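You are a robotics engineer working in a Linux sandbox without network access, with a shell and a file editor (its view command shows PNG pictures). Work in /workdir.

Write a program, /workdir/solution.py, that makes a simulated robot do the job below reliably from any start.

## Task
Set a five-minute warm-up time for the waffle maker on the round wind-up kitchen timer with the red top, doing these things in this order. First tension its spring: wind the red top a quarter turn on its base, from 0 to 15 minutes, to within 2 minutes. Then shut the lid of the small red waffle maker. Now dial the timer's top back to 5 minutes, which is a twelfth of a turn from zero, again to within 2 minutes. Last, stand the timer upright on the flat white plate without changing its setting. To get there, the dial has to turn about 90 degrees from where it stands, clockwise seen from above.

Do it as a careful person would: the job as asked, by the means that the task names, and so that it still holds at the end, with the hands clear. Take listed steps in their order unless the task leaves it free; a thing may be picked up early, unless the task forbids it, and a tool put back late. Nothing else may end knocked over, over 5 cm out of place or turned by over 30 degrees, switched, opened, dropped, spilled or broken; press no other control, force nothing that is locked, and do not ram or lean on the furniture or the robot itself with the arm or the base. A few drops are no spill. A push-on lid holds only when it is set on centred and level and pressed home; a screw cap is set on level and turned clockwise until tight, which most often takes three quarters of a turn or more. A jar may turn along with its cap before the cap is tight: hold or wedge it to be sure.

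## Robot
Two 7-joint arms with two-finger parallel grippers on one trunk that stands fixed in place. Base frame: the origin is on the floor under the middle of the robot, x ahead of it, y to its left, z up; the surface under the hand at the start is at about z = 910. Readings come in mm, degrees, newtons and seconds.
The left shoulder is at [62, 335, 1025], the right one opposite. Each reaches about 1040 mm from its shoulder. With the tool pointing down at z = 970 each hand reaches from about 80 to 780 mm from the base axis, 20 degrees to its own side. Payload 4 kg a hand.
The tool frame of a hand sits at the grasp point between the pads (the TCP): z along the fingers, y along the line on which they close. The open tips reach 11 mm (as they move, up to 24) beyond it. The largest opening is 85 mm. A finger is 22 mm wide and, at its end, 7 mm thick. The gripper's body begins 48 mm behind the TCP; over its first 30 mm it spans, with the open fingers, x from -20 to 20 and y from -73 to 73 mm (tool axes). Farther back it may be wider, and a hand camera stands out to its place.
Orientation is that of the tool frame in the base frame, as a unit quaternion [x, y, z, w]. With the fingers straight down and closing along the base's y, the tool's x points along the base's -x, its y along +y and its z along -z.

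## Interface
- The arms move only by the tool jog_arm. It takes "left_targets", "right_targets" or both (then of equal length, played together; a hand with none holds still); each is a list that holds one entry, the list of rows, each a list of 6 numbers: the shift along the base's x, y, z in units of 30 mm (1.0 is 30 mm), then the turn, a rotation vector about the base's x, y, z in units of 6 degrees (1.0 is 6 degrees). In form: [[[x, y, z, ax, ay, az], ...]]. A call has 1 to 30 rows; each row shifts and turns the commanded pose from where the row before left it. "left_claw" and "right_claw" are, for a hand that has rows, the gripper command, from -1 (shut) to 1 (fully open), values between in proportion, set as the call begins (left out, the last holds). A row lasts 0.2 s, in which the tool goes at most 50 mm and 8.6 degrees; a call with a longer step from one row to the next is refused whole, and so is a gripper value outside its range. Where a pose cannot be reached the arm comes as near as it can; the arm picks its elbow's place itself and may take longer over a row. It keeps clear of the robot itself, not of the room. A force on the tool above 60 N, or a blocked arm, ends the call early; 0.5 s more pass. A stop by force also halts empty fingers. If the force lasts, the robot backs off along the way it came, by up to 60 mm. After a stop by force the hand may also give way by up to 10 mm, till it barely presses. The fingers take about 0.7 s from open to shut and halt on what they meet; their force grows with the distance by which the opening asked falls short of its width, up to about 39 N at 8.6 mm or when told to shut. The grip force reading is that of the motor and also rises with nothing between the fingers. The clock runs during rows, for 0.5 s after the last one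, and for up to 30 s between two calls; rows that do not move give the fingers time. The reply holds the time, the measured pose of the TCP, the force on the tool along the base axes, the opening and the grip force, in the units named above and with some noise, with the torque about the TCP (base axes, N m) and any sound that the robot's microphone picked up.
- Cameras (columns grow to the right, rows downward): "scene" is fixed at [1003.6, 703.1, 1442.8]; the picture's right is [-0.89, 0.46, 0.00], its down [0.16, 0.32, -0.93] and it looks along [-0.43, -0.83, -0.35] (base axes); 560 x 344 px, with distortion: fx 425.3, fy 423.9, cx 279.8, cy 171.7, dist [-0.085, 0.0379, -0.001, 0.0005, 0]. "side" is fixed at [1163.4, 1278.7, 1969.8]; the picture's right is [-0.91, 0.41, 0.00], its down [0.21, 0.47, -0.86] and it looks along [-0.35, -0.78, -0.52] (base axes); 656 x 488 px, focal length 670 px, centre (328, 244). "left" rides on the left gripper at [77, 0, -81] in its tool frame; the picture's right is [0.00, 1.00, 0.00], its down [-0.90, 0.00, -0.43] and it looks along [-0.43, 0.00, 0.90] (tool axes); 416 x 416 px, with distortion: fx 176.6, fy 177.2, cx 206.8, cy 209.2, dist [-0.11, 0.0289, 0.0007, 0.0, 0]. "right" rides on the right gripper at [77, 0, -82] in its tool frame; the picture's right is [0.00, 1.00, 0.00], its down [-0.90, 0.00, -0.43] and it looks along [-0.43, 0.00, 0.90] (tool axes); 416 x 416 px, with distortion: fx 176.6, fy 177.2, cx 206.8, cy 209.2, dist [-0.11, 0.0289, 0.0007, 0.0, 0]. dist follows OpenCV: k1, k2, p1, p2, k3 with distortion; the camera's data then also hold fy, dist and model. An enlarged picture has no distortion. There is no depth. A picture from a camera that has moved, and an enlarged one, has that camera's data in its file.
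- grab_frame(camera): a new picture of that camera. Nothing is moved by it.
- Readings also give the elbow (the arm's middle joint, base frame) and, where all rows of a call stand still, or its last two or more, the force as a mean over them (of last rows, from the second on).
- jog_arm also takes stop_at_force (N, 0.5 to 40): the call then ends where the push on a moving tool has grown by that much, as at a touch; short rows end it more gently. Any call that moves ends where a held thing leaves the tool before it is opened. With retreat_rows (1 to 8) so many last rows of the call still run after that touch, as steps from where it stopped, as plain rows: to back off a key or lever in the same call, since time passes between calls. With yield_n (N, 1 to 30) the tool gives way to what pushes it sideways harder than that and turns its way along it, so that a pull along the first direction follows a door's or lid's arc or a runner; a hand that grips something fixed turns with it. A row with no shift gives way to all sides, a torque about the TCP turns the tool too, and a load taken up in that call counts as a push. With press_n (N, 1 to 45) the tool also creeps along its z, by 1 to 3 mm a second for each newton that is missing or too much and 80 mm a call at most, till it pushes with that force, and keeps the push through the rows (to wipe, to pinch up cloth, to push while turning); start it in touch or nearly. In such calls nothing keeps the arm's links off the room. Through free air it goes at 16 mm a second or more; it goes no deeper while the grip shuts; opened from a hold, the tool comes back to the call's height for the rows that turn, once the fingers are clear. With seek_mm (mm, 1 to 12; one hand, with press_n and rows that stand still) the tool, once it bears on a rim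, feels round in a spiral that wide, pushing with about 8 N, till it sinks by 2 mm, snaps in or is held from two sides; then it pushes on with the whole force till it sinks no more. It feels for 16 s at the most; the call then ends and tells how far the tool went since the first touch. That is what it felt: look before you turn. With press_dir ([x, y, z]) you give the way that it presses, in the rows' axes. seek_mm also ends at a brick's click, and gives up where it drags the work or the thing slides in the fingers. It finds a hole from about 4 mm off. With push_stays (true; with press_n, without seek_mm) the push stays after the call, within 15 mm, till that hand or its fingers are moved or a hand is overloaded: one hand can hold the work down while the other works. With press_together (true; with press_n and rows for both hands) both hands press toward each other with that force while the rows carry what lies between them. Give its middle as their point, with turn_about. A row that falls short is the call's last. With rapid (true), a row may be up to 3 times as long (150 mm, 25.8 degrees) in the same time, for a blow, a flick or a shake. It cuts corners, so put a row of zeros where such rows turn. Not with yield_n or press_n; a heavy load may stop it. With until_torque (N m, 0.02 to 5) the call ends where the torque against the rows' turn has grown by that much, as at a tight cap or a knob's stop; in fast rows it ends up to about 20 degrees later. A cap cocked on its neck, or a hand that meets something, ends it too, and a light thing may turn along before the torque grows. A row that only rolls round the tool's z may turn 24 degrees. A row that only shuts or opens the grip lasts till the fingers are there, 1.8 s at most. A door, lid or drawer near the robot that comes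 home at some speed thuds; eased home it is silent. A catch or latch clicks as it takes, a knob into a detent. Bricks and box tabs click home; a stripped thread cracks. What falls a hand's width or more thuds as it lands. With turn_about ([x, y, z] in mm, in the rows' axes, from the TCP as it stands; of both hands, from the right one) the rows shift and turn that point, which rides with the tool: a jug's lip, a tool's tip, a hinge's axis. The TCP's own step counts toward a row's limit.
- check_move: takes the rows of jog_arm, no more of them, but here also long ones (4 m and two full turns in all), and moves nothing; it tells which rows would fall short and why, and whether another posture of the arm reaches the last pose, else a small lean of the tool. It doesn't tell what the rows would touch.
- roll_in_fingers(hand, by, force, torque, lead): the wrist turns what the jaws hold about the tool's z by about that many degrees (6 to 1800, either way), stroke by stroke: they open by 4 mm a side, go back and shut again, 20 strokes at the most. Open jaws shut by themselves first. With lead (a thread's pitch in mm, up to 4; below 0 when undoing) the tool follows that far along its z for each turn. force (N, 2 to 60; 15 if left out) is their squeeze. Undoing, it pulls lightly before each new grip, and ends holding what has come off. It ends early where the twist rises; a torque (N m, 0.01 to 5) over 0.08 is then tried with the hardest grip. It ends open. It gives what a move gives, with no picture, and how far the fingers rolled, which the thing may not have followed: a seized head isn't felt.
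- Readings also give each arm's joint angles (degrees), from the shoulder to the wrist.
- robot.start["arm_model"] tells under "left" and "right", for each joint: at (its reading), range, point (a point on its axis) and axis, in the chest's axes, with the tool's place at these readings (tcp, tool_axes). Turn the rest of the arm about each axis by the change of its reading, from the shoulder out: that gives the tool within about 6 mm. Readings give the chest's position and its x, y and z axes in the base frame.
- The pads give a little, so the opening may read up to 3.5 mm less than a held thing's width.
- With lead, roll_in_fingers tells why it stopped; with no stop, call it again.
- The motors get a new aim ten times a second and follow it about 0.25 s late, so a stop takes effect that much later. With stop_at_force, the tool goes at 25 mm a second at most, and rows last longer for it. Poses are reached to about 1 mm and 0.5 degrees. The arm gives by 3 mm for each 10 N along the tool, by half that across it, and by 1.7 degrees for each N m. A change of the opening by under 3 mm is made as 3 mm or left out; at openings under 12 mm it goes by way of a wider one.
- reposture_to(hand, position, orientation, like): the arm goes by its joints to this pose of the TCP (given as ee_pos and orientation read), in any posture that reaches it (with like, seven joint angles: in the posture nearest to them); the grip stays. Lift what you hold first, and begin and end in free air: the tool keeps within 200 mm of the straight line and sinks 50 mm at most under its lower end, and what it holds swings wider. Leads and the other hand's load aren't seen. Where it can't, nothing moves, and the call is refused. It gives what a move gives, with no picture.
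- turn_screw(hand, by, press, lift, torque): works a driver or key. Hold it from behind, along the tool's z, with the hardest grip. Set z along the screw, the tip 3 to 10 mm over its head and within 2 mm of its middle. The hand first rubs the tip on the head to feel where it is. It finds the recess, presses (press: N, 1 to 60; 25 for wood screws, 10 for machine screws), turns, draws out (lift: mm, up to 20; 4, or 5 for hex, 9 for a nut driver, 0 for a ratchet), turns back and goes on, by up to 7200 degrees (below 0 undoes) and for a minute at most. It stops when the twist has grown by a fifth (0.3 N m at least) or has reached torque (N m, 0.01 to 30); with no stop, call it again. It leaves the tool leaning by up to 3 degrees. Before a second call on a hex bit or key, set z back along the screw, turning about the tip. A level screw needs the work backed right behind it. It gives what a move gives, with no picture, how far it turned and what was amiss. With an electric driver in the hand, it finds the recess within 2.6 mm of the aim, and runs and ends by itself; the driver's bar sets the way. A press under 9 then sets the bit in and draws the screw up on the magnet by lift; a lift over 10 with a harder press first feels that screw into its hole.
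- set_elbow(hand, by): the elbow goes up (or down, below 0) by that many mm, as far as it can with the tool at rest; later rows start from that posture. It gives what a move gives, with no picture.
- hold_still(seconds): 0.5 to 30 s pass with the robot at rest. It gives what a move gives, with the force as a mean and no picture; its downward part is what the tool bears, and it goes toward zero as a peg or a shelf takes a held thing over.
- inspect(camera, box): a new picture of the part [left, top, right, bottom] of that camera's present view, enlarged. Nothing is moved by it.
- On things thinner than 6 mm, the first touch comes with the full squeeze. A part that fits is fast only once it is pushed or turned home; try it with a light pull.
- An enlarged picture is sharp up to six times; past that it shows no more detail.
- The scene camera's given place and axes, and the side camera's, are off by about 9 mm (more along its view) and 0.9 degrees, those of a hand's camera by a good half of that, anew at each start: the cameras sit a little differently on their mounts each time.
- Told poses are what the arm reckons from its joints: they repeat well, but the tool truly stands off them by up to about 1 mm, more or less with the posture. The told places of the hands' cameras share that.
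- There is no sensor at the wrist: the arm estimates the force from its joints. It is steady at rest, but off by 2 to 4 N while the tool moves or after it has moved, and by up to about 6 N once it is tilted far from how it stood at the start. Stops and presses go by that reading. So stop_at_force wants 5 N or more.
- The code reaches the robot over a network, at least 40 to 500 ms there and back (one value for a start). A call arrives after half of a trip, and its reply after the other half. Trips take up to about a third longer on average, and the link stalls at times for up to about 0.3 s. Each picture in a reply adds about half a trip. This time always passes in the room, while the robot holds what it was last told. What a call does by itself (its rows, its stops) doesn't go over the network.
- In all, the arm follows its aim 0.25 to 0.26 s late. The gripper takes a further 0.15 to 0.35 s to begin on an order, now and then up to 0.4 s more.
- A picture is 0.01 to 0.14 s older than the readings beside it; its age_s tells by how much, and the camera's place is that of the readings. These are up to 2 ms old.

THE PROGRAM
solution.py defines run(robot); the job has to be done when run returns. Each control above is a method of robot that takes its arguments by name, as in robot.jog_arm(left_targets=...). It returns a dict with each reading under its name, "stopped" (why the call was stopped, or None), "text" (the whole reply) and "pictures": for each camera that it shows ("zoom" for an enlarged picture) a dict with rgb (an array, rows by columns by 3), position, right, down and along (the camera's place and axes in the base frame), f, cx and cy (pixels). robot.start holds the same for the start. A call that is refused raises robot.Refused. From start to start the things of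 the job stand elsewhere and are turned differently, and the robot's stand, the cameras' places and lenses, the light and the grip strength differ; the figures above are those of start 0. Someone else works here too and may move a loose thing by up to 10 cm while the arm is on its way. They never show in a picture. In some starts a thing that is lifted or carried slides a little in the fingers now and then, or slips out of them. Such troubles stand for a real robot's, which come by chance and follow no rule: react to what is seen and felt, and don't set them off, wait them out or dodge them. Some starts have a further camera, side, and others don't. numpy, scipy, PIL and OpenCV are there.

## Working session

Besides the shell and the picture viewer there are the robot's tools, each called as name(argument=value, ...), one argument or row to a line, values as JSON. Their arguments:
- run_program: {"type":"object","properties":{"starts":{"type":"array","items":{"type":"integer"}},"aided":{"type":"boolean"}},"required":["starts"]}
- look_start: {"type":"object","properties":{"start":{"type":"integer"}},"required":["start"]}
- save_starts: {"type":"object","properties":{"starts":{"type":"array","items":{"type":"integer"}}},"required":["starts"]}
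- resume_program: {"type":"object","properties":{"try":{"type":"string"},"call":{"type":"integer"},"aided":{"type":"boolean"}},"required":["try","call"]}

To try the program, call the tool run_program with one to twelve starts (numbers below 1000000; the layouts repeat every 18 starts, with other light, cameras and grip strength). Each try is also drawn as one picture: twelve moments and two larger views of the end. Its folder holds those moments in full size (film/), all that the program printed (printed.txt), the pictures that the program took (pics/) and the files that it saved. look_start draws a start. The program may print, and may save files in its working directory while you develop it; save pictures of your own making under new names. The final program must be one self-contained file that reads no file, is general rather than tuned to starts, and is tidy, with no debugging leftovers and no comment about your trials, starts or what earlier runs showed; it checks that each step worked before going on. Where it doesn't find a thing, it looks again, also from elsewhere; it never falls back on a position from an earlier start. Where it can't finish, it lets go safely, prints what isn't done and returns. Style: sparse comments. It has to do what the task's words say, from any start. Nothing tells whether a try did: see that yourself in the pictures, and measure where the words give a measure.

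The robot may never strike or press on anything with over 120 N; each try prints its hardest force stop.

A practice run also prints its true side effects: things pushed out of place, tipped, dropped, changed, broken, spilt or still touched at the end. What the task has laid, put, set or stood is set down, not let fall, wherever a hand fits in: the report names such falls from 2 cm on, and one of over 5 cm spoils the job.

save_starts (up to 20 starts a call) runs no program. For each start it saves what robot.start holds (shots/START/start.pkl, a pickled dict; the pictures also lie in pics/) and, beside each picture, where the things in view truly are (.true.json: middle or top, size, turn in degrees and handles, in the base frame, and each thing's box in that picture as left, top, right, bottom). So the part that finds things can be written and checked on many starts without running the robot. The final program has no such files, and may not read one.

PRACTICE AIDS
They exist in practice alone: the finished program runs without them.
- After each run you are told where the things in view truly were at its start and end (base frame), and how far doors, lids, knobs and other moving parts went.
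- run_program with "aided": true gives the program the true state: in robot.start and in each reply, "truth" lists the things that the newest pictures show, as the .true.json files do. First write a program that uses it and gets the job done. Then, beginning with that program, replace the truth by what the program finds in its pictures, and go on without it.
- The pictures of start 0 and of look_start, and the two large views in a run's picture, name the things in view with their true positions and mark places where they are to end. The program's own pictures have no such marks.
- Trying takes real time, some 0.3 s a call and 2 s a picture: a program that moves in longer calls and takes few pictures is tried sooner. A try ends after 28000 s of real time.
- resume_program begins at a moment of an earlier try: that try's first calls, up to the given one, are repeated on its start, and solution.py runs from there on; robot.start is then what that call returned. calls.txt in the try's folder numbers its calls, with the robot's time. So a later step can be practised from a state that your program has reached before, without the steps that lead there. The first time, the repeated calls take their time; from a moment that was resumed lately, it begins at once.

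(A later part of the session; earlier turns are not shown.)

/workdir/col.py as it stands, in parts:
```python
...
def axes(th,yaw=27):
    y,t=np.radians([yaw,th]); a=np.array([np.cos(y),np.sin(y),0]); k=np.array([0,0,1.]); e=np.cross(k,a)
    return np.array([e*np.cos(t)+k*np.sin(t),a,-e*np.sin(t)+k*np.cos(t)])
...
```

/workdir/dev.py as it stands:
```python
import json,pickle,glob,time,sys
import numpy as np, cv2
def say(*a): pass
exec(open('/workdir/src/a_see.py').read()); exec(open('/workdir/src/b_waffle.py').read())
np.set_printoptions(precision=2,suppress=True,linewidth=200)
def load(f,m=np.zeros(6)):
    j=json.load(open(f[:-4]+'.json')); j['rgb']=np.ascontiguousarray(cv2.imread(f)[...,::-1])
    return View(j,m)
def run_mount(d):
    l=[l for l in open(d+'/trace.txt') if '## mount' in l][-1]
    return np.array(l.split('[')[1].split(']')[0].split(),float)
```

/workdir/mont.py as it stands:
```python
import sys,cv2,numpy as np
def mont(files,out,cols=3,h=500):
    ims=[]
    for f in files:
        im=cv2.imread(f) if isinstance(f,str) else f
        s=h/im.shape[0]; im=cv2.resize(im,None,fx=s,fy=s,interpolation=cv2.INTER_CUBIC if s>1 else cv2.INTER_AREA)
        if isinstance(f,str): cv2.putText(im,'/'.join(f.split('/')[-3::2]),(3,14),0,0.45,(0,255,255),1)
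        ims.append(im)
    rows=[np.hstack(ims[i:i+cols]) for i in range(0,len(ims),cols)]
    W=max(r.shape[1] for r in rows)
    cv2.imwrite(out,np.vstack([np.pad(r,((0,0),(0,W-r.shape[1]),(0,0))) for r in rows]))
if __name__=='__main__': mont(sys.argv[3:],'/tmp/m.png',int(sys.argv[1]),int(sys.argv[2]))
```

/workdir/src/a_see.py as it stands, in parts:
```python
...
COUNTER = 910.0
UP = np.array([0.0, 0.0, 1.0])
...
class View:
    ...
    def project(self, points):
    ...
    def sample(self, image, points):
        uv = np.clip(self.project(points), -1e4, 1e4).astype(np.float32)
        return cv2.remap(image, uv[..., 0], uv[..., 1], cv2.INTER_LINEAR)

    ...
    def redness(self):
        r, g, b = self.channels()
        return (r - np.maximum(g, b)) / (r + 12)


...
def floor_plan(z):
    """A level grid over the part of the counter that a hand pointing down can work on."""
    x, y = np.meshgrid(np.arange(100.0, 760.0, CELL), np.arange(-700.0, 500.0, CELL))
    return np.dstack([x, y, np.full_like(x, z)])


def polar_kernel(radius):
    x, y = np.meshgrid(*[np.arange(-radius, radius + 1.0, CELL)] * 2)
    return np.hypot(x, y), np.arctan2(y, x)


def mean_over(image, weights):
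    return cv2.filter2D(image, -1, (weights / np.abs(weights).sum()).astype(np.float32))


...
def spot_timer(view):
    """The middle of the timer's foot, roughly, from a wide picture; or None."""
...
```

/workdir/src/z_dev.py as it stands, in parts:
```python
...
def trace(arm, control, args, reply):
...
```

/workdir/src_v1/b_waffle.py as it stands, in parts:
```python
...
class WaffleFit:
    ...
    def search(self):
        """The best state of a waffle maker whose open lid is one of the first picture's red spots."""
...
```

run_program(
  starts=[126,127,128,129],
  aided=true,
)

```text
start 126: the program ran to its end; ended at 170 s after 128 calls; force stops 0; side effects: kitchen timer tipped; picture: runs/014_start126/film.png
truly, at the start (base frame, mm): dial middle [344.0, -145.0, 958.0], turned to 0.0 degrees (shut 0.0, open 355.0); waffle maker lid middle [951.0, -85.0, 1036.0], turned to 114.0 degrees (shut 0.0, open 114.0); kitchen timer middle [344.0, -145.0, 927.0], turned 117.0 degrees; side plate middle [347.0, 2.0, 920.0], turned -89.0 degrees; cereal bowl middle [565.0, 227.0, 962.0], turned -90.0 degrees; sweetener bottle cap middle [518.0, -165.0, 917.0], turned -90.0 degrees; teaspoon measure middle [595.0, -13.0, 935.0], turned 166.0 degrees; blender button middle [575.0, -382.0, 969.0], slid to -0.0 (shut 0.0, open 3.0); half teaspoon measure middle [620.0, 7.0, 933.0], turned 160.0 degrees; tablespoon measure middle [631.0, 35.0, 938.0], turned 173.0 degrees; amber sweetener bottle middle [649.0, -57.0, 976.0], turned -90.0 degrees; cinnamon shaker flap middle [720.0, -35.0, 1073.0], turned to 88.0 degrees (shut 0.0, open 110.0); cinnamon shaker cap middle [720.0, -36.0, 1047.0], turned -124.0 degrees; mixing beaker middle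 [735.0, 99.0, 1023.0], turned 84.0 degrees; stick blender middle [575.0, -491.0, 940.0], turned -90.0 degrees
truly, at the end (base frame, mm): dial middle [331.0, -167.0, 941.0], turned to 24.2 degrees (shut 0.0, open 355.0); waffle maker lid middle [951.0, -85.0, 1036.0], turned to 114.0 degrees (shut 0.0, open 114.0); kitchen timer middle [335.0, -137.0, 941.0], turned 172.0 degrees; side plate middle [347.0, 2.0, 920.0], turned -89.0 degrees; sweetener bottle cap middle [518.0, -165.0, 917.0], turned -90.0 degrees; blender button middle [575.0, -382.0, 969.0], slid to -0.0 (shut 0.0, open 3.0); amber sweetener bottle middle [649.0, -57.0, 976.0], turned -90.0 degrees; teaspoon measure middle [595.0, -13.0, 935.0], turned 166.0 degrees; stick blender middle [575.0, -491.0, 940.0], turned -90.0 degrees; cinnamon shaker flap middle [720.0, -35.0, 1073.0], turned to 88.0 degrees (shut 0.0, open 110.0); half teaspoon measure middle [620.0, 7.0, 933.0], turned 160.0 degrees; cinnamon shaker cap middle [720.0, -36.0, 1047.0], turned -124.0 degrees; berry cup middle [703.0, -205.0, 938.0], turned -90.0 degrees
truly, parts that move: dial turns from 0 (shut) to 355 (open) degrees: 0 at the start, 0 to 35.2 on the way, 24.2 at the end; waffle maker lid turns from 0 (shut) to 114 (open) degrees: 114 at the start, 114 to 114 on the way, 114 at the end; blender button slides from 0 (shut) to 3 (open) mm: -0 at the start, -0 to -0 on the way, -0 at the end; cinnamon shaker flap turns from 0 (shut) to 110 (open) degrees: 88 at the start, 88 to 88 on the way, 88 at the end; cutlery drawer slides from 0 (shut) to 360 (open) mm: 0 at the start, 0 to 0 on the way, 0 at the end; left gadget drawer slides from 0 (shut) to 360 (open) mm: 0 at the start, 0 to 0 on the way, 0 at the end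; salt mill button slides from 0 (shut) to 3 (open) mm: -0 at the start, -0 to -0 on the way, -0 at the end
trouble there is no clear view of the timer

start 127: the program ran to its end; ended at 324 s after 204 calls; force stops 0; side effects: none; picture: runs/014_start127/film.png
truly, at the start (base frame, mm): dial middle [278.0, -292.0, 958.0], turned to 0.0 degrees (shut 0.0, open 355.0); waffle maker lid middle [901.0, -85.0, 1036.0], turned to 114.0 degrees (shut 0.0, open 114.0); kitchen timer middle [278.0, -292.0, 927.0], turned 112.0 degrees; side plate middle [294.0, 204.0, 920.0], turned -115.0 degrees; sweetener bottle cap middle [468.0, -165.0, 917.0], turned -90.0 degrees; cereal bowl middle [515.0, 227.0, 962.0], turned -90.0 degrees; amber sweetener bottle middle [599.0, -57.0, 976.0], turned -90.0 degrees; blender button middle [525.0, -382.0, 969.0], slid to -0.0 (shut 0.0, open 3.0); cinnamon shaker flap middle [670.0, -35.0, 1073.0], turned to 88.0 degrees (shut 0.0, open 110.0); teaspoon measure middle [545.0, -13.0, 935.0], turned 166.0 degrees; cinnamon shaker cap middle [670.0, -36.0, 1047.0], turned -124.0 degrees; half teaspoon measure middle [570.0, 7.0, 933.0], turned 160.0 degrees; tablespoon measure middle [581.0, 35.0, 938.0], turned 173.0 degrees; mixing beaker middle [685.0, 99.0, 1023.0], turned 84.0 degrees; stick blender middle [525.0, -491.0, 940.0], turned -90.0 degrees; cream cheese slice middle [699.0, 97.0, 989.0]
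truly, at the end (base frame, mm): dial middle [295.0, 205.0, 964.0], turned to 27.9 degrees (shut 0.0, open 355.0); waffle maker lid middle [901.0, -85.0, 1036.0], turned to 114.0 degrees (shut 0.0, open 114.0); kitchen timer middle [295.0, 205.0, 933.0], turned -71.0 degrees; side plate middle [295.0, 204.0, 920.0], turned -115.0 degrees; cereal bowl middle [515.0, 227.0, 962.0], turned -90.0 degrees
truly, parts that move: dial turns from 0 (shut) to 355 (open) degrees: 0 at the start, 0 to 35.1 on the way, 27.9 at the end; waffle maker lid turns from 0 (shut) to 114 (open) degrees: 114 at the start, 114 to 114 on the way, 114 at the end; blender button slides from 0 (shut) to 3 (open) mm: -0 at the start, -0 to -0 on the way, -0 at the end; cinnamon shaker flap turns from 0 (shut) to 110 (open) degrees: 88 at the start, 88 to 88 on the way, 88 at the end; cutlery drawer slides from 0 (shut) to 360 (open) mm: 0 at the start, 0 to 0 on the way, 0 at the end; left gadget drawer slides from 0 (shut) to 360 (open) mm: 0 at the start, 0 to 0 on the way, 0 at the end
done 4.708333333333333

start 128: the program ran to its end; ended at 308 s after 245 calls; force stops 0; side effects: none; picture: runs/014_start128/film.png
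truly, at the start (base frame, mm): dial middle [341.0, -233.0, 958.0], turned to 0.0 degrees (shut 0.0, open 355.0); waffle maker lid middle [901.0, -85.0, 1036.0], turned to 114.0 degrees (shut 0.0, open 114.0); kitchen timer middle [341.0, -233.0, 927.0], turned 23.0 degrees; side plate middle [289.0, 184.0, 920.0], turned -3.0 degrees; cereal bowl middle [515.0, 227.0, 962.0], turned -90.0 degrees; sweetener bottle cap middle [468.0, -165.0, 917.0], turned -90.0 degrees; amber sweetener bottle middle [599.0, -57.0, 976.0], turned -90.0 degrees; cinnamon shaker flap middle [670.0, -35.0, 1073.0], turned to 88.0 degrees (shut 0.0, open 110.0); teaspoon measure middle [545.0, -13.0, 935.0], turned 166.0 degrees; cinnamon shaker cap middle [670.0, -36.0, 1047.0], turned -124.0 degrees; blender button middle [525.0, -382.0, 969.0], slid to -0.0 (shut 0.0, open 3.0); half teaspoon measure middle [570.0, 7.0, 933.0], turned 160.0 degrees; tablespoon measure middle [581.0, 35.0, 938.0], turned 173.0 degrees; mixing beaker middle [685.0, 99.0, 1023.0], turned 84.0 degrees; cinnamon shaker middle [670.0, -36.0, 990.0], turned -124.0 degrees; cream cheese slice middle [699.0, 97.0, 989.0]
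truly, at the end (base frame, mm): dial middle [292.0, 182.0, 964.0], turned to 31.0 degrees (shut 0.0, open 355.0); waffle maker lid middle [901.0, -85.0, 1036.0], turned to 114.0 degrees (shut 0.0, open 114.0); kitchen timer middle [292.0, 182.0, 933.0], turned 136.0 degrees; side plate middle [290.0, 184.0, 920.0], turned -6.0 degrees; cereal bowl middle [515.0, 227.0, 962.0], turned -90.0 degrees; tablespoon measure middle [581.0, 35.0, 938.0], turned 173.0 degrees; half teaspoon measure middle [570.0, 7.0, 933.0], turned 160.0 degrees; teaspoon measure middle [545.0, -13.0, 935.0], turned 166.0 degrees; mixing beaker middle [685.0, 99.0, 1023.0], turned 84.0 degrees; cream cheese lump middle [684.0, 95.0, 958.0]; cream cheese slice middle [699.0, 97.0, 989.0]; amber sweetener bottle middle [599.0, -57.0, 976.0], turned -90.0 degrees; cutlery drawer middle [396.0, 15.0, 758.0], slid to 0.0 (shut 0.0, open 360.0); cinnamon shaker flap middle [670.0, -35.0, 1073.0], turned to 88.0 degrees (shut 0.0, open 110.0); cinnamon shaker cap middle [670.0, -36.0, 1047.0], turned -124.0 degrees; cinnamon shaker middle [670.0, -36.0, 990.0], turned -124.0 degrees
truly, parts that move: dial turns from 0 (shut) to 355 (open) degrees: 0 at the start, 0 to 35.4 on the way, 31 at the end; waffle maker lid turns from 0 (shut) to 114 (open) degrees: 114 at the start, 114 to 114 on the way, 114 at the end; cinnamon shaker flap turns from 0 (shut) to 110 (open) degrees: 88 at the start, 88 to 88 on the way, 88 at the end; blender button slides from 0 (shut) to 3 (open) mm: -0 at the start, -0 to -0 on the way, -0 at the end; cutlery drawer slides from 0 (shut) to 360 (open) mm: 0 at the start, 0 to 0 on the way, 0 at the end
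done 5.1875

start 129: the program ran to its end; ended at 321 s after 218 calls; force stops 0; side effects: none; picture: runs/014_start129/film.png
truly, at the start (base frame, mm): dial middle [424.0, -306.0, 958.0], turned to 0.0 degrees (shut 0.0, open 355.0); waffle maker lid middle [951.0, -35.0, 1036.0], turned to 114.0 degrees (shut 0.0, open 114.0); kitchen timer middle [424.0, -306.0, 927.0], turned -94.0 degrees; side plate middle [349.0, 19.0, 920.0], turned 28.0 degrees; sweetener bottle cap middle [518.0, -115.0, 917.0], turned -90.0 degrees; cereal bowl middle [565.0, 277.0, 962.0], turned -90.0 degrees; blender button middle [575.0, -332.0, 969.0], slid to -0.0 (shut 0.0, open 3.0); teaspoon measure middle [595.0, 37.0, 935.0], turned 166.0 degrees; cinnamon shaker flap middle [720.0, 15.0, 1073.0], turned to 88.0 degrees (shut 0.0, open 110.0); stick blender middle [575.0, -441.0, 940.0], turned -90.0 degrees; half teaspoon measure middle [620.0, 57.0, 933.0], turned 160.0 degrees; amber sweetener bottle middle [649.0, -7.0, 976.0], turned -90.0 degrees; tablespoon measure middle [631.0, 85.0, 938.0], turned 173.0 degrees; cinnamon shaker cap middle [721.0, 14.0, 1047.0], turned -124.0 degrees
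truly, at the end (base frame, mm): dial middle [347.0, 18.0, 964.0], turned to 30.0 degrees (shut 0.0, open 355.0); waffle maker lid middle [951.0, -35.0, 1036.0], turned to 114.0 degrees (shut 0.0, open 114.0); kitchen timer middle [347.0, 18.0, 933.0], turned 136.0 degrees; side plate middle [349.0, 18.0, 920.0], turned 29.0 degrees; teaspoon measure middle [595.0, 37.0, 935.0], turned 166.0 degrees; sweetener bottle cap middle [518.0, -115.0, 917.0], turned -90.0 degrees; amber sweetener bottle middle [649.0, -7.0, 976.0], turned -90.0 degrees; half teaspoon measure middle [620.0, 57.0, 933.0], turned 160.0 degrees; cinnamon shaker flap middle [720.0, 15.0, 1073.0], turned to 88.0 degrees (shut 0.0, open 110.0); cereal bowl middle [565.0, 277.0, 962.0], turned -90.0 degrees; tablespoon measure middle [631.0, 85.0, 938.0], turned 173.0 degrees; cinnamon shaker cap middle [721.0, 14.0, 1047.0], turned -124.0 degrees; cinnamon shaker middle [721.0, 14.0, 990.0], turned -124.0 degrees; mixing beaker middle [735.0, 149.0, 1023.0], turned 84.0 degrees; cream cheese slice middle [749.0, 147.0, 989.0]; cream cheese lump middle [734.0, 145.0, 958.0]
truly, parts that move: dial turns from 0 (shut) to 355 (open) degrees: 0 at the start, 0 to 34.3 on the way, 30 at the end; waffle maker lid turns from 0 (shut) to 114 (open) degrees: 114 at the start, 114 to 114 on the way, 114 at the end; blender button slides from 0 (shut) to 3 (open) mm: -0 at the start, -0 to -0 on the way, -0 at the end; cinnamon shaker flap turns from 0 (shut) to 110 (open) degrees: 88 at the start, 88 to 88 on the way, 88 at the end; left gadget drawer slides from 0 (shut) to 360 (open) mm: 0 at the start, 0 to 0 on the way, 0 at the end; salt mill button slides from 0 (shut) to 3 (open) mm: -0 at the start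, -0 to -0 on the way, -0 at the end; pepper mill button slides from 0 (shut) to 3 (open) mm: -0 at the start, -0 to -0 on the way, -0 at the end; cutlery drawer slides from 0 (shut) to 360 (open) mm: 0 at the start, 0 to 0 on the way, 0 at the end
done 5.0625
```

```bash
cd /workdir && for s in 126 127 128 129; do echo == $s; grep -A400 DROP runs/014_start$s/trace.txt | grep -E "DROP|survey|## end|left the tool|grab_frame" | awk '/grab_frame/{l=$0;next} /survey/{sub(/.*kitchen:/,"",l); sub(/side.*/,"",l); print $0, " truth", l; next} {print}' | cut -c1-170; done; ls runs/014_start126/pics | tail -8
```

```text
== 126
      ## DROP 89.42
== 127
      ## DROP 105.88
      ## survey [310.62 101.31 921.2 ] [23.56  2.17  0.  ] 0.12  truth [312.0, 94.0, 937.0]114.0 23 
      ## DROP 81.05
      ## survey [288.68 141.82 924.76] [-18.18   1.58   0.  ] 0.18  truth [290.0, 147.0, 941.0]13.0 18 
      ## DROP 25.52
      ## survey [298.49 182.82 915.82] [-0.31 -0.17  0.  ] 0.20  truth [299.0, 183.0, 933.0]-70.0  
      ## end [298.49 182.82 915.82] [294. 204. 930.] False
      ## survey [294.14 204.87 916.03] [ 0.07 -0.28  0.  ] 0.20  truth [295.0, 205.0, 933.0]-71.0  
      ## end [294.14 204.87 916.03] [294. 204. 930.] True
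== 128
      ## DROP 105.59
      ## survey [302.28  79.63 921.03] [23.78  5.55  0.  ] 0.11  truth [304.0, 73.0, 937.0]22.0 24 
      ## DROP 76.69
      ## survey [267.13  95.97 925.46] [34.65 -7.07  0.  ] 0.09  truth [265.0, 87.0, 940.0]-70.0 35 
      ## DROP 52.73
      ## survey [268.8  136.78 921.58] [-11.99   4.77   0.  ] 0.13  truth [270.0, 141.0, 939.0]-158.0 13 
      ## survey [300.5  181.92 915.93] [ 0.59 -0.45  0.  ] 0.10  truth [300.0, 182.0, 933.0]136.0  
      ## end [300.5  181.92 915.93] [292. 184. 930.] True
      ## survey [292.8  181.36 915.67] [ 0.35 -0.25  0.  ] 0.10  truth [292.0, 182.0, 933.0]136.0  
      ## end [292.8  181.36 915.67] [292. 184. 930.] True
== 129
      ## DROP 96.75
      ## survey [407.51 -53.99 924.41] [20.84 23.31  0.  ] 0.16  truth [414.0, -61.0, 939.0]-120.0 31 
      ## DROP 80.74
      ## survey [402.88 -62.43 922.73] [24.27 12.72  0.  ] 0.24  truth [406.0, -70.0, 938.0]-106.0 27 
      ## DROP 33.55
      ## survey [362.05   5.32 915.92] [ 0.21 -0.39  0.  ] 0.13  truth [362.0, 5.0, 933.0]136.0  
      ## end [362.05   5.32 915.92] [348.  20. 930.] False
      ## survey [347.44  19.21 916.04] [0.58 0.01 0.  ] 0.21  truth [347.0, 18.0, 933.0]136.0  
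      ## end [347.44  19.21 916.04] [350.  18. 930.] True
140_right.json
140_right.png
143_right.json
143_right.png
147_right.json
147_right.png
150_right.json
150_right.png
```

View /workdir/runs/014_start126/film.png

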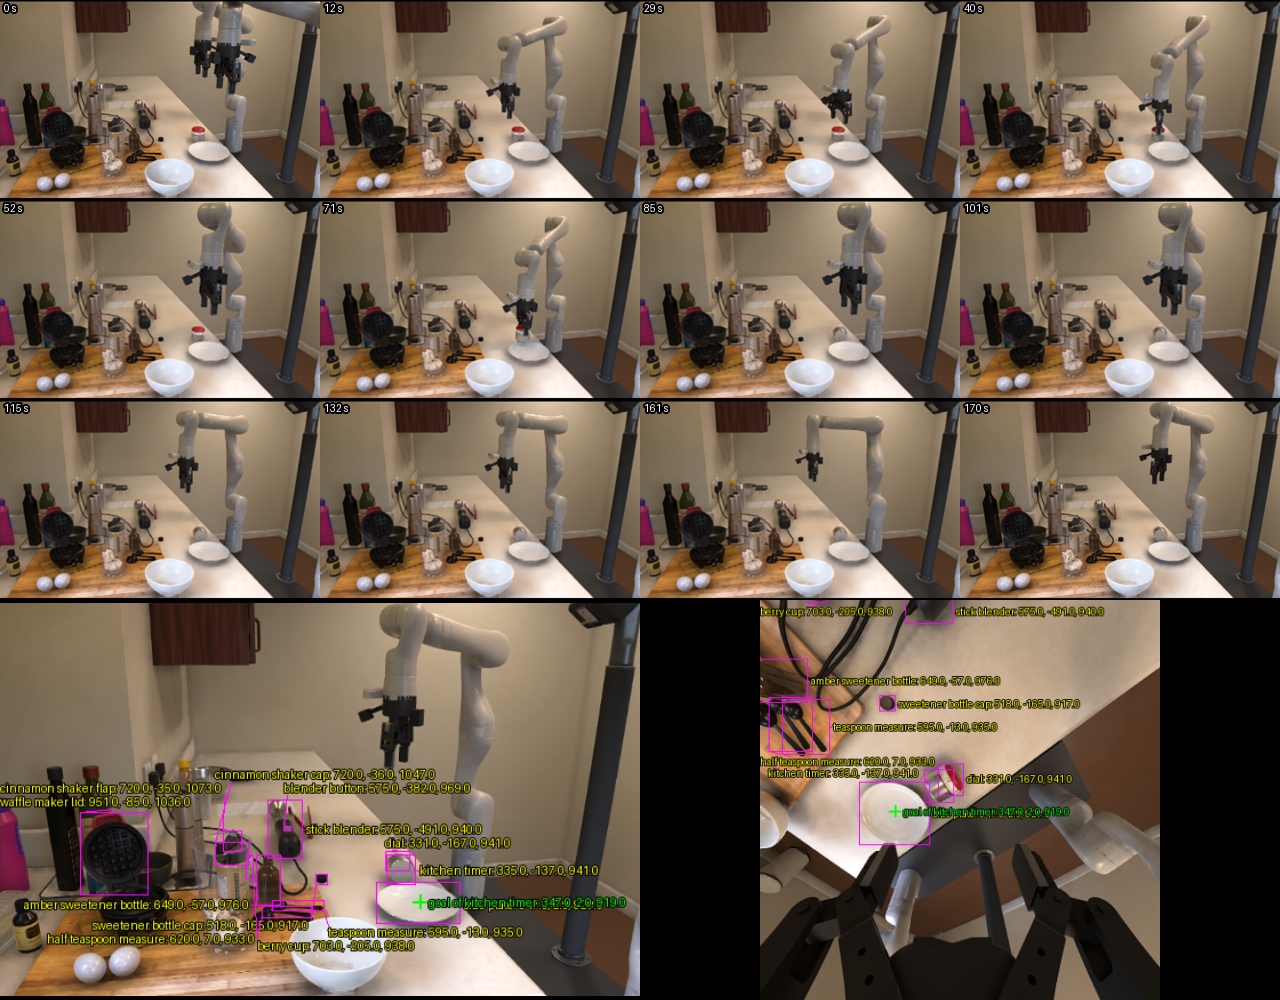

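```bash
cd /workdir && grep -A200 DROP runs/014_start126/trace.txt | grep -E "jog|rep" | cut -c1-110 | head -12; ls runs/014_start126/pics | grep right.png | tail -32 | tr '\n' ' '; python - <<'EOF'
from dev import *
import mont
d='runs/014_start126'; m=run_mount(d)
fs=sorted(glob.glob(d+'/pics/*_right.png'))
i=[k for k,f in enumerate(fs) if int(f.split('/')[-1][:3])>70][0]
ims=[]
for f in fs[i:i+6]:
    v=load(f,m); r=v.redness()
    ims.append(cv2.imread(f)); 
    ims.append(np.dstack([(r>0.5)*255,(r>0.42)*255,(r>0.33)*255]).astype(np.uint8))
mont.mont(ims,'/tmp/m.png',4,380)
EOF
```

```text
73.3 jog 4 {'right_claw': 0.7882352941176471} p[342.3, -87.7, 988.7] F[-0.1, -2.3, -0.3] w77.0 q[44, 12, 4, 10
74.5 jog 3 {} p[342.1, -87.3, 1045.6] F[0.7, -0.4, -0.5] w77.0 q[44, 9, 4, 96, -1, 74, -40]  
75.5 jog 1 {'right_claw': 1.0} p[342.1, -87.3, 1045.9] F[0.7, -0.2, -0.3] w85.1 q[44, 9, 4, 96, -1, 74, -40]  
77.5 jog 6 {} p[342.4, -87.5, 1089.0] F[0.6, -1.3, -0.1] w85.1 q[46, 8, 8, 90, -1, 82, -79]  
80.8 jog 6 {} p[400.1, -200.7, 1150.6] F[0.4, -1.0, -0.2] w85.1 q[31, 6, 12, 80, -1, 93, -19]  
84.7 jog 10 {} p[399.8, 100.4, 1150.4] F[0.6, -1.6, -1.1] w85.1 q[54, 36, 7, 36, -5, 108, -50]  
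90.0 jog 16 {} p[400.1, -449.6, 1150.0] F[-0.7, -0.6, -1.4] w85.1 q[5, 6, 29, 82, -3, 93, 24]  
94.3 jog 8 {} p[340.3, -190.2, 1090.0] F[0.5, -1.2, 0.3] w85.1 q[30, 0, 4, 98, 0, 82, -66]  
97.4 jog 6 {} p[400.2, -200.0, 1150.2] F[-1.7, -1.6, -1.0] w85.1 q[30, 7, 12, 80, -2, 94, -19]  
101.4 jog 10 {} p[399.8, 100.3, 1149.6] F[-0.6, -1.3, -0.4] w85.1 q[53, 36, 3, 36, -2, 108, -51]  
107.3 jog 16 {} p[400.3, -448.2, 1149.4] F[-0.3, -0.4, -1.6] w85.1 q[2, 6, 25, 81, -3, 93, 23]  
111.6 jog 8 {} p[339.9, -191.2, 1089.8] F[-0.4, -1.0, -0.4] w85.1 q[26, 0, 0, 98, 0, 81, -66]  
012_right.png 017_right.png 022_right.png 026_right.png 031_right.png 037_right.png 048_right.png 053_right.png 056_right.png 060_right.png 068_right.png 079_right.png 082_right.png 086_right.png 090_right.png 094_right.png 097_right.png 101_right.png 105_right.png 108_right.png 112_right.png 115_right.png 119_right.png 122_right.png 126_right.png 129_right.png 133_right.png 136_right.png 140_right.png 143_right.png 147_right.png 150_right.png 
```

View /tmp/m.png

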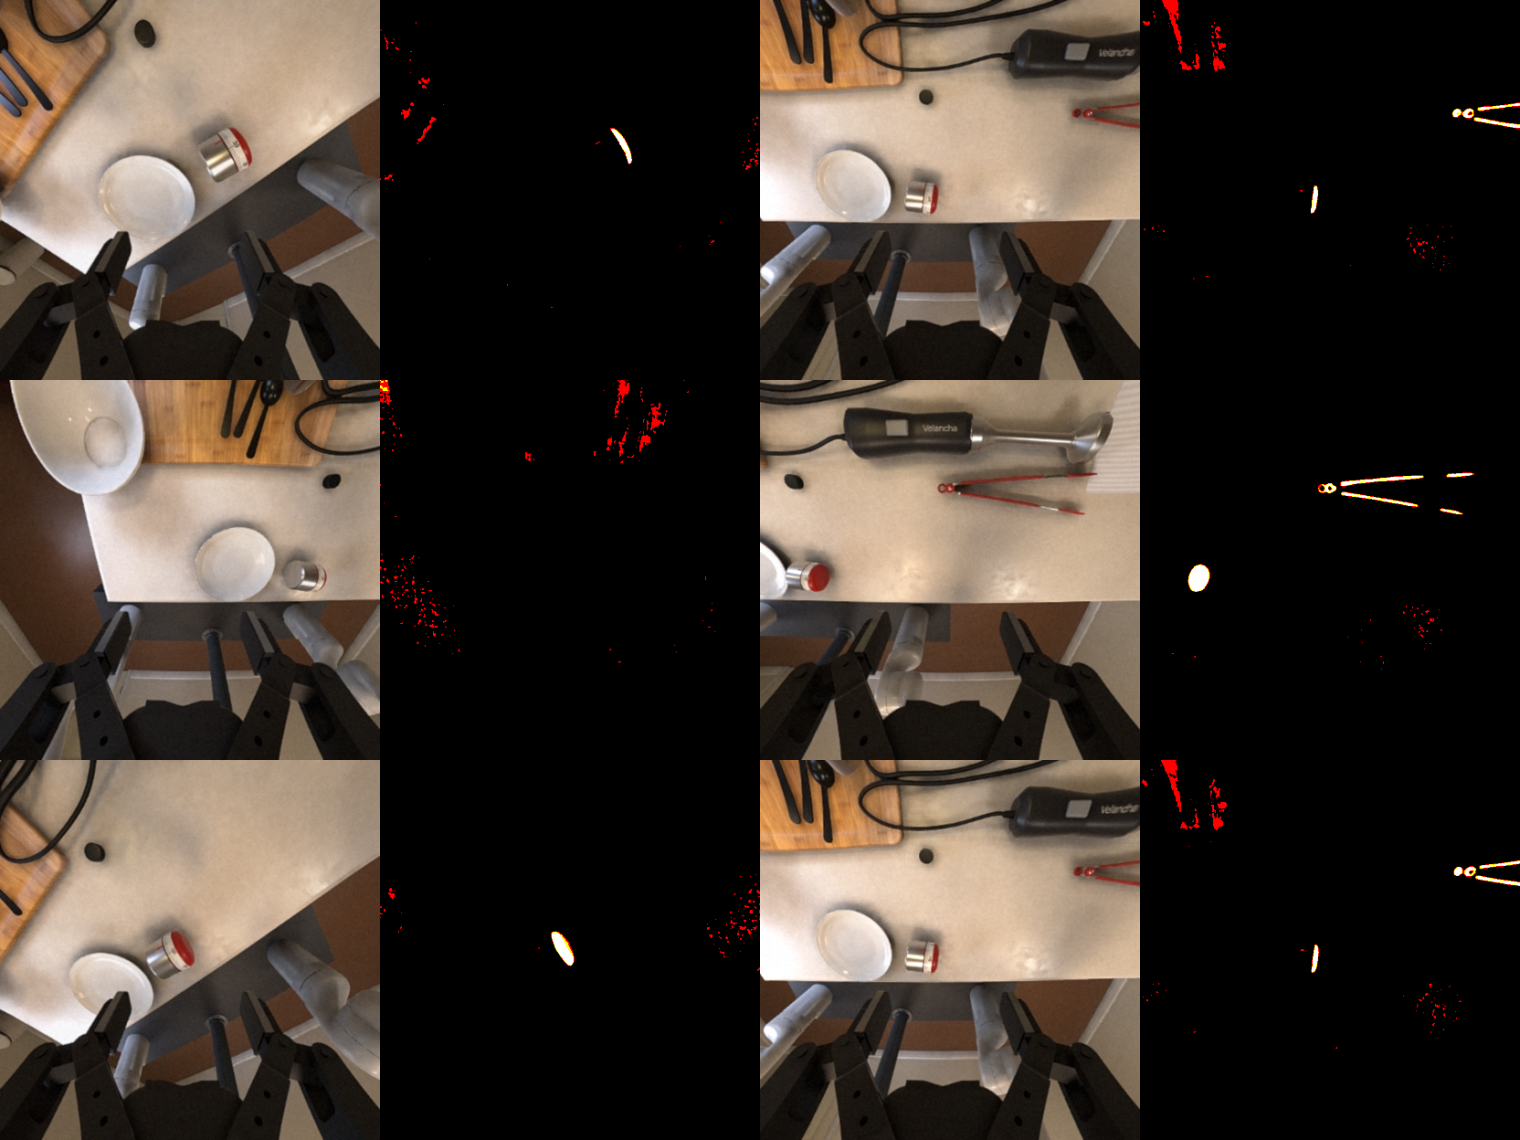

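```bash
cd /workdir && cat > t5.py <<'EOF'
from dev import *
rows=[]
for d in sorted(glob.glob('runs/00[89]_*')+glob.glob('runs/01[124]_*')):
    try: m=run_mount(d)
    except Exception: continue
    tops=[];fl={0.33:[],0.42:[],0.46:[]}
    for f in sorted(glob.glob(d+'/pics/*_right.png')):
        v=load(f,m)
        if v.axes[2,2]>-0.85 or v.eye[0]>600 or v.eye[2]>1300: continue
        foot=spot_timer(v)
        if foot is None: continue
        R=v.redness(); plan=floor_plan(COUNTER+55); dist=np.linalg.norm(plan[...,:2]-foot[:2],axis=2)
        S=v.sample(R,plan); tops.append(np.percentile(S[dist<27],25))
        r,_=polar_kernel(50)
        for th in fl:
            red=(S>th).astype(np.float32); match=mean_over(red,r<29)-2*mean_over(red,(r>40)&(r<50))
            fl[th].append(match[(dist>80)&(dist<220)].max())
    print(d[5:],'top25 min %.2f med %.2f'%(min(tops),np.median(tops)),{k:round(float(max(x)),2) for k,x in fl.items()})
EOF
python t5.py
```

```text
008_start0 top25 min 0.47 med 0.65 {0.33: 0.05, 0.42: 0.04, 0.46: 0.04}
008_start1 top25 min 0.41 med 0.63 {0.33: 0.53, 0.42: 0.54, 0.46: 0.52}
008_start15 top25 min 0.35 med 0.57 {0.33: 0.21, 0.42: 0.2, 0.46: 0.18}
008_start3 top25 min 0.33 med 0.65 {0.33: 0.57, 0.42: 0.46, 0.46: 0.45}
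009_start102 top25 min 0.32 med 0.58 {0.33: 0.33, 0.42: 0.26, 0.46: 0.25}
009_start104 top25 min 0.31 med 0.55 {0.33: 0.3, 0.42: 0.28, 0.46: 0.27}
009_start105 top25 min 0.14 med 0.56 {0.33: 0.3, 0.42: 0.22, 0.46: 0.2}
009_start106 top25 min 0.45 med 0.62 {0.33: 0.42, 0.42: 0.0, 0.46: 0.0}
009_start107 top25 min 0.32 med 0.64 {0.33: 0.57, 0.42: 0.35, 0.46: 0.32}
009_start108 top25 min 0.32 med 0.59 {0.33: 0.36, 0.42: 0.09, 0.46: 0.08}
011_start104 top25 min 0.27 med 0.55 {0.33: 0.57, 0.42: 0.54, 0.46: 0.53}
011_start109 top25 min 0.36 med 0.62 {0.33: 0.52, 0.42: 0.47, 0.46: 0.47}
011_start110 top25 min 0.38 med 0.61 {0.33: 0.38, 0.42: 0.26, 0.46: 0.22}
011_start111 top25 min 0.36 med 0.62 {0.33: 0.5, 0.42: 0.47, 0.46: 0.45}
011_start112 top25 min 0.32 med 0.67 {0.33: 0.4, 0.42: 0.32, 0.46: 0.29}
011_start113 top25 min 0.33 med 0.62 {0.33: 0.38, 0.42: 0.16, 0.46: 0.15}
012_start114 top25 min 0.33 med 0.67 {0.33: 0.49, 0.42: 0.39, 0.46: 0.4}
012_start115 top25 min 0.38 med 0.65 {0.33: 0.6, 0.42: 0.38, 0.46: 0.3}
012_start116 top25 min 0.37 med 0.60 {0.33: 0.68, 0.42: 0.11, 0.46: 0.07}
012_start117 top25 min 0.00 med 0.62 {0.33: 0.53, 0.42: 0.47, 0.46: 0.44}
012_start118 top25 min 0.50 med 0.57 {0.33: 0.53, 0.42: 0.11, 0.46: 0.04}
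012_start119 top25 min 0.31 med 0.58 {0.33: 0.17, 0.42: 0.09, 0.46: 0.07}
012_start120 top25 min 0.49 med 0.63 {0.33: 0.36, 0.42: 0.3, 0.46: 0.29}
012_start121 top25 min 0.34 med 0.61 {0.33: 0.36, 0.42: 0.34, 0.46: 0.33}
012_start122 top25 min 0.38 med 0.60 {0.33: 0.31, 0.42: 0.29, 0.46: 0.28}
012_start123 top25 min 0.38 med 0.57 {0.33: 0.22, 0.42: 0.17, 0.46: 0.16}
012_start124 top25 min 0.47 med 0.63 {0.33: 0.39, 0.42: 0.0, 0.46: 0.0}
012_start125 top25 min 0.39 med 0.61 {0.33: 0.54, 0.42: 0.41, 0.46: 0.35}
014_start126 top25 min 0.49 med 0.57 {0.33: 0.22, 0.42: 0.07, 0.46: 0.05}
014_start127 top25 min 0.07 med 0.64 {0.33: 0.5, 0.42: 0.44, 0.46: 0.42}
014_start128 top25 min 0.33 med 0.62 {0.33: 0.65, 0.42: 0.67, 0.46: 0.26}
014_start129 top25 min 0.54 med 0.65 {0.33: 0.47, 0.42: 0.43, 0.46: 0.42}
```

```bash
cd /workdir && cat > t6.py <<'EOF'
from dev import *
import mont
ims=[]
for d in ['008_start1','011_start104','012_start116','014_start128','012_start115','012_start117','012_start118','011_start109']:
    d='runs/'+d; m=run_mount(d); best=(-1,)
    for f in sorted(glob.glob(d+'/pics/*_right.png')):
        v=load(f,m)
        if v.axes[2,2]>-0.85 or v.eye[0]>600 or v.eye[2]>1300: continue
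        foot=spot_timer(v)
        if foot is None: continue
        R=v.redness(); plan=floor_plan(COUNTER+55); dist=np.linalg.norm(plan[...,:2]-foot[:2],axis=2)
        S=v.sample(R,plan); r,_=polar_kernel(50)
        red=(S>0.33).astype(np.float32); match=(mean_over(red,r<29)-2*mean_over(red,(r>40)&(r<50)))
        mm=match*((dist>80)&(dist<220)); k=np.unravel_index(mm.argmax(),mm.shape)
        if mm[k]>best[0]: best=(mm[k],f,v,plan[k],foot,match[dist<5].max())
    im=cv2.imread(best[1]); v=best[2]
    cv2.circle(im,tuple(v.project(best[3]).astype(int).tolist()),14,(255,0,0),2); cv2.circle(im,tuple(v.project(best[4]+55*UP).astype(int).tolist()),14,(0,255,0),2)
    print(best[1],round(float(best[0]),2),best[3],best[4],best[5]); ims.append(im)
mont.mont(ims,'/tmp/m.png',4,380)
EOF
python t6.py
```

```text
runs/008_start1/pics/007_right.png 0.53 [ 396. -442.  965.] [ 274. -288.  910.] 1.0
runs/011_start104/pics/121_right.png 0.57 [ 400. -510.  965.] [ 294. -354.  910.] 0.99097747
runs/012_start116/pics/136_right.png 0.68 [ 220. -376.  965.] [ 284. -184.  910.] 1.0
runs/014_start128/pics/164_right.png 0.65 [392. 316. 965.] [272. 142. 910.] 1.0
runs/012_start115/pics/196_right.png 0.6 [374. 300. 965.] [332.  92. 910.] 1.0
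runs/012_start117/pics/007_right.png 0.53 [ 410. -456.  965.] [ 340. -374.  910.] 1.0
runs/012_start118/pics/019_right.png 0.53 [632. -40. 965.] [414. -30. 910.] 0.9894737
runs/011_start109/pics/017_right.png 0.52 [ 398. -470.  965.] [ 276. -296.  910.] 0.99849623
```

View /tmp/m.png

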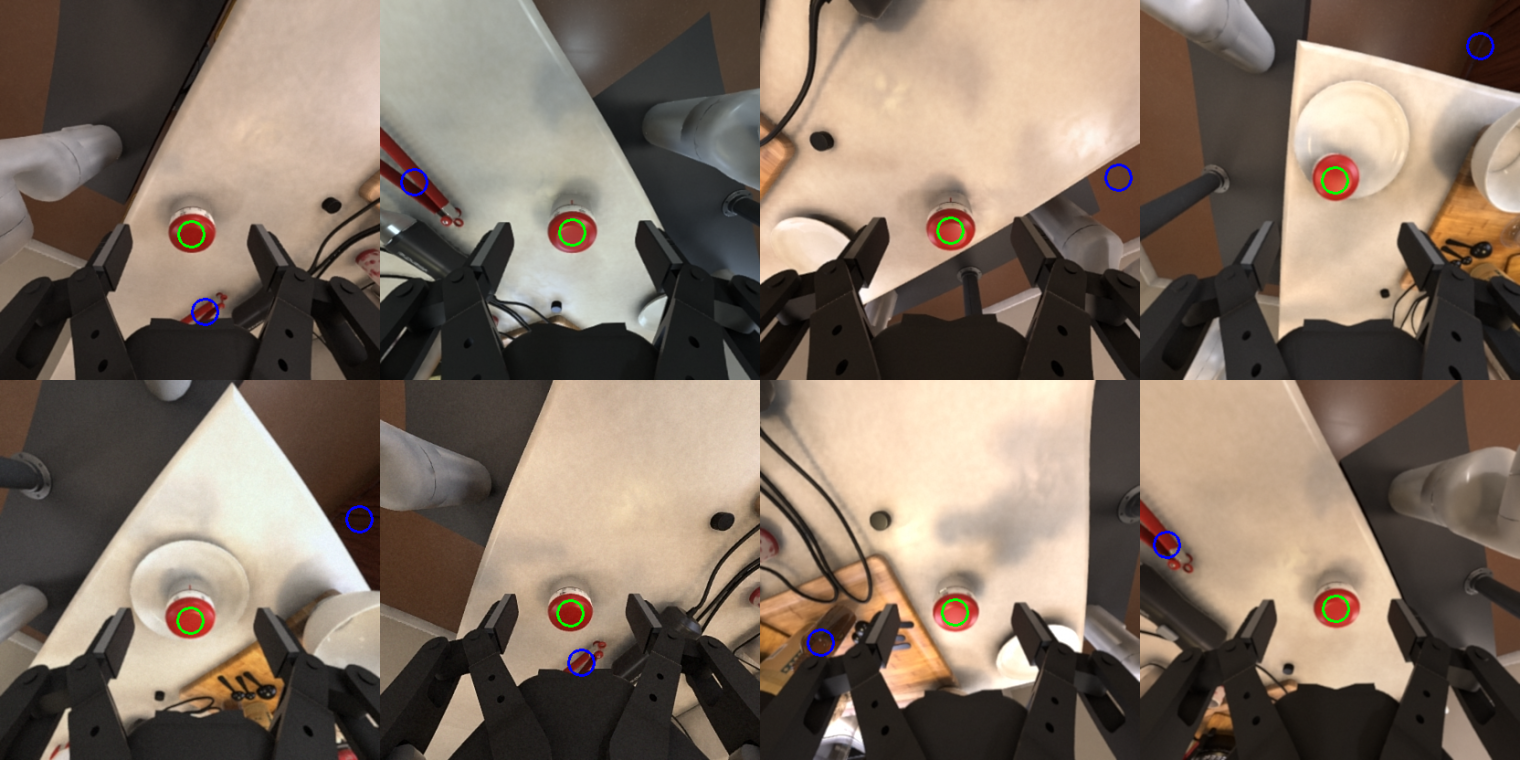

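```bash
cd /workdir && cat > t7.py <<'EOF'
from dev import *
import re
from multiprocessing import Pool
def mp(view,th):
    red = (view.redness() > th).astype(np.uint8)
    blobs, _ = cv2.findContours(red, cv2.RETR_EXTERNAL, cv2.CHAIN_APPROX_SIMPLE)
    cv2.drawContours(red, blobs, -1, 1, -1)
    plan = floor_plan(COUNTER + 55)
    red = view.sample(red.astype(np.float32), plan)
    r, _ = polar_kernel(50)
    return plan, mean_over(red, r < 29) - 2 * mean_over(red, (r > 40) & (r < 50))
def one(d):
    m=run_mount(d); out=[]
    L=[l for l in open(d+'/trace.txt') if ' grab_frame' in l]
    fs=[f for f in sorted(glob.glob(d+'/pics/*_right.png')) if '/000_' not in f]
    if len(L)!=len(fs): print(d,len(L),len(fs)); return []
    for l,f in zip(L,fs):
        v=load(f,m); g=re.search(r'kitchen:\[([^\]]*)\]',l)
        if v.axes[2,2]>-0.85 or v.eye[0]>600 or v.eye[2]<1100: continue
        t=np.array(g.group(1).split(','),float) if g else np.array([9e3,0,0])
        row=[]
        for th in (0.33,0.38,0.42):
            plan,M=mp(v,th); dist=np.linalg.norm(plan[...,:2]-t[:2],axis=2)
            k=np.unravel_index((M*(dist>80)).argmax(),M.shape)
            row+= [M[dist<35].max() if g and (dist<35).any() else np.nan, M[k], *plan[k][:2]]
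        out.append((f,row))
    return out
ds=sorted(glob.glob('runs/009_*')+glob.glob('runs/01[12]_*'))
R=sum(Pool(6).map(one,ds),[]); A=np.array([r for _,r in R]); print(len(A))
for i,th in enumerate((0.33,0.38,0.42)):
    t=A[:,4*i]; t=t[~np.isnan(t)]; print(th,'true pct',np.percentile(t,[1,3,5,10,20,50]),'false',np.sort(A[:,4*i+1])[-8:])
    for j in np.argsort(A[:,4*i+1])[-4:]: print('   ',R[j][0],A[j,4*i:4*i+4])
low=[(R[j][0],A[j,[0,4,8]]) for j in range(len(A)) if A[j,0]>0.85 and A[j,8]<0.8]; print(len(low)); print(*low[:10],sep='\n')
EOF
python t7.py
```

```text
377
0.33 true pct [0.   0.   0.   0.41 0.99 1.  ] false [0.65 0.66 0.67 0.7  0.7  0.72 0.75 0.78]
    runs/012_start116/pics/115_right.png [   1.     0.7  220.  -376. ]
    runs/012_start116/pics/136_right.png [   1.      0.72  222.   -376.  ]
    runs/012_start116/pics/054_right.png [  0.     0.75 756.   -26.  ]
    runs/009_start107/pics/057_right.png [  0.     0.78 758.   -78.  ]
0.38 true pct [0.   0.   0.   0.39 0.98 1.  ] false [0.57 0.57 0.58 0.59 0.59 0.61 0.61 0.63]
    runs/009_start106/pics/003_right.png [  1.     0.59 758.   338.  ]
    runs/012_start115/pics/003_right.png [  0.99   0.61 496.   354.  ]
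    runs/011_start111/pics/003_right.png [  1.     0.61 482.   318.  ]
    runs/012_start114/pics/003_right.png [  1.     0.63 466.   292.  ]
0.42 true pct [0.   0.   0.   0.38 0.97 0.99] false [0.51 0.51 0.52 0.53 0.54 0.54 0.55 0.58]
    runs/012_start118/pics/004_right.png [  0.98   0.54 658.   286.  ]
    runs/011_start104/pics/143_right.png [   0.95    0.54  402.   -510.  ]
    runs/011_start104/pics/121_right.png [   0.97    0.55  400.   -510.  ]
    runs/012_start116/pics/003_right.png [  0.99   0.58 660.   314.  ]
0
```

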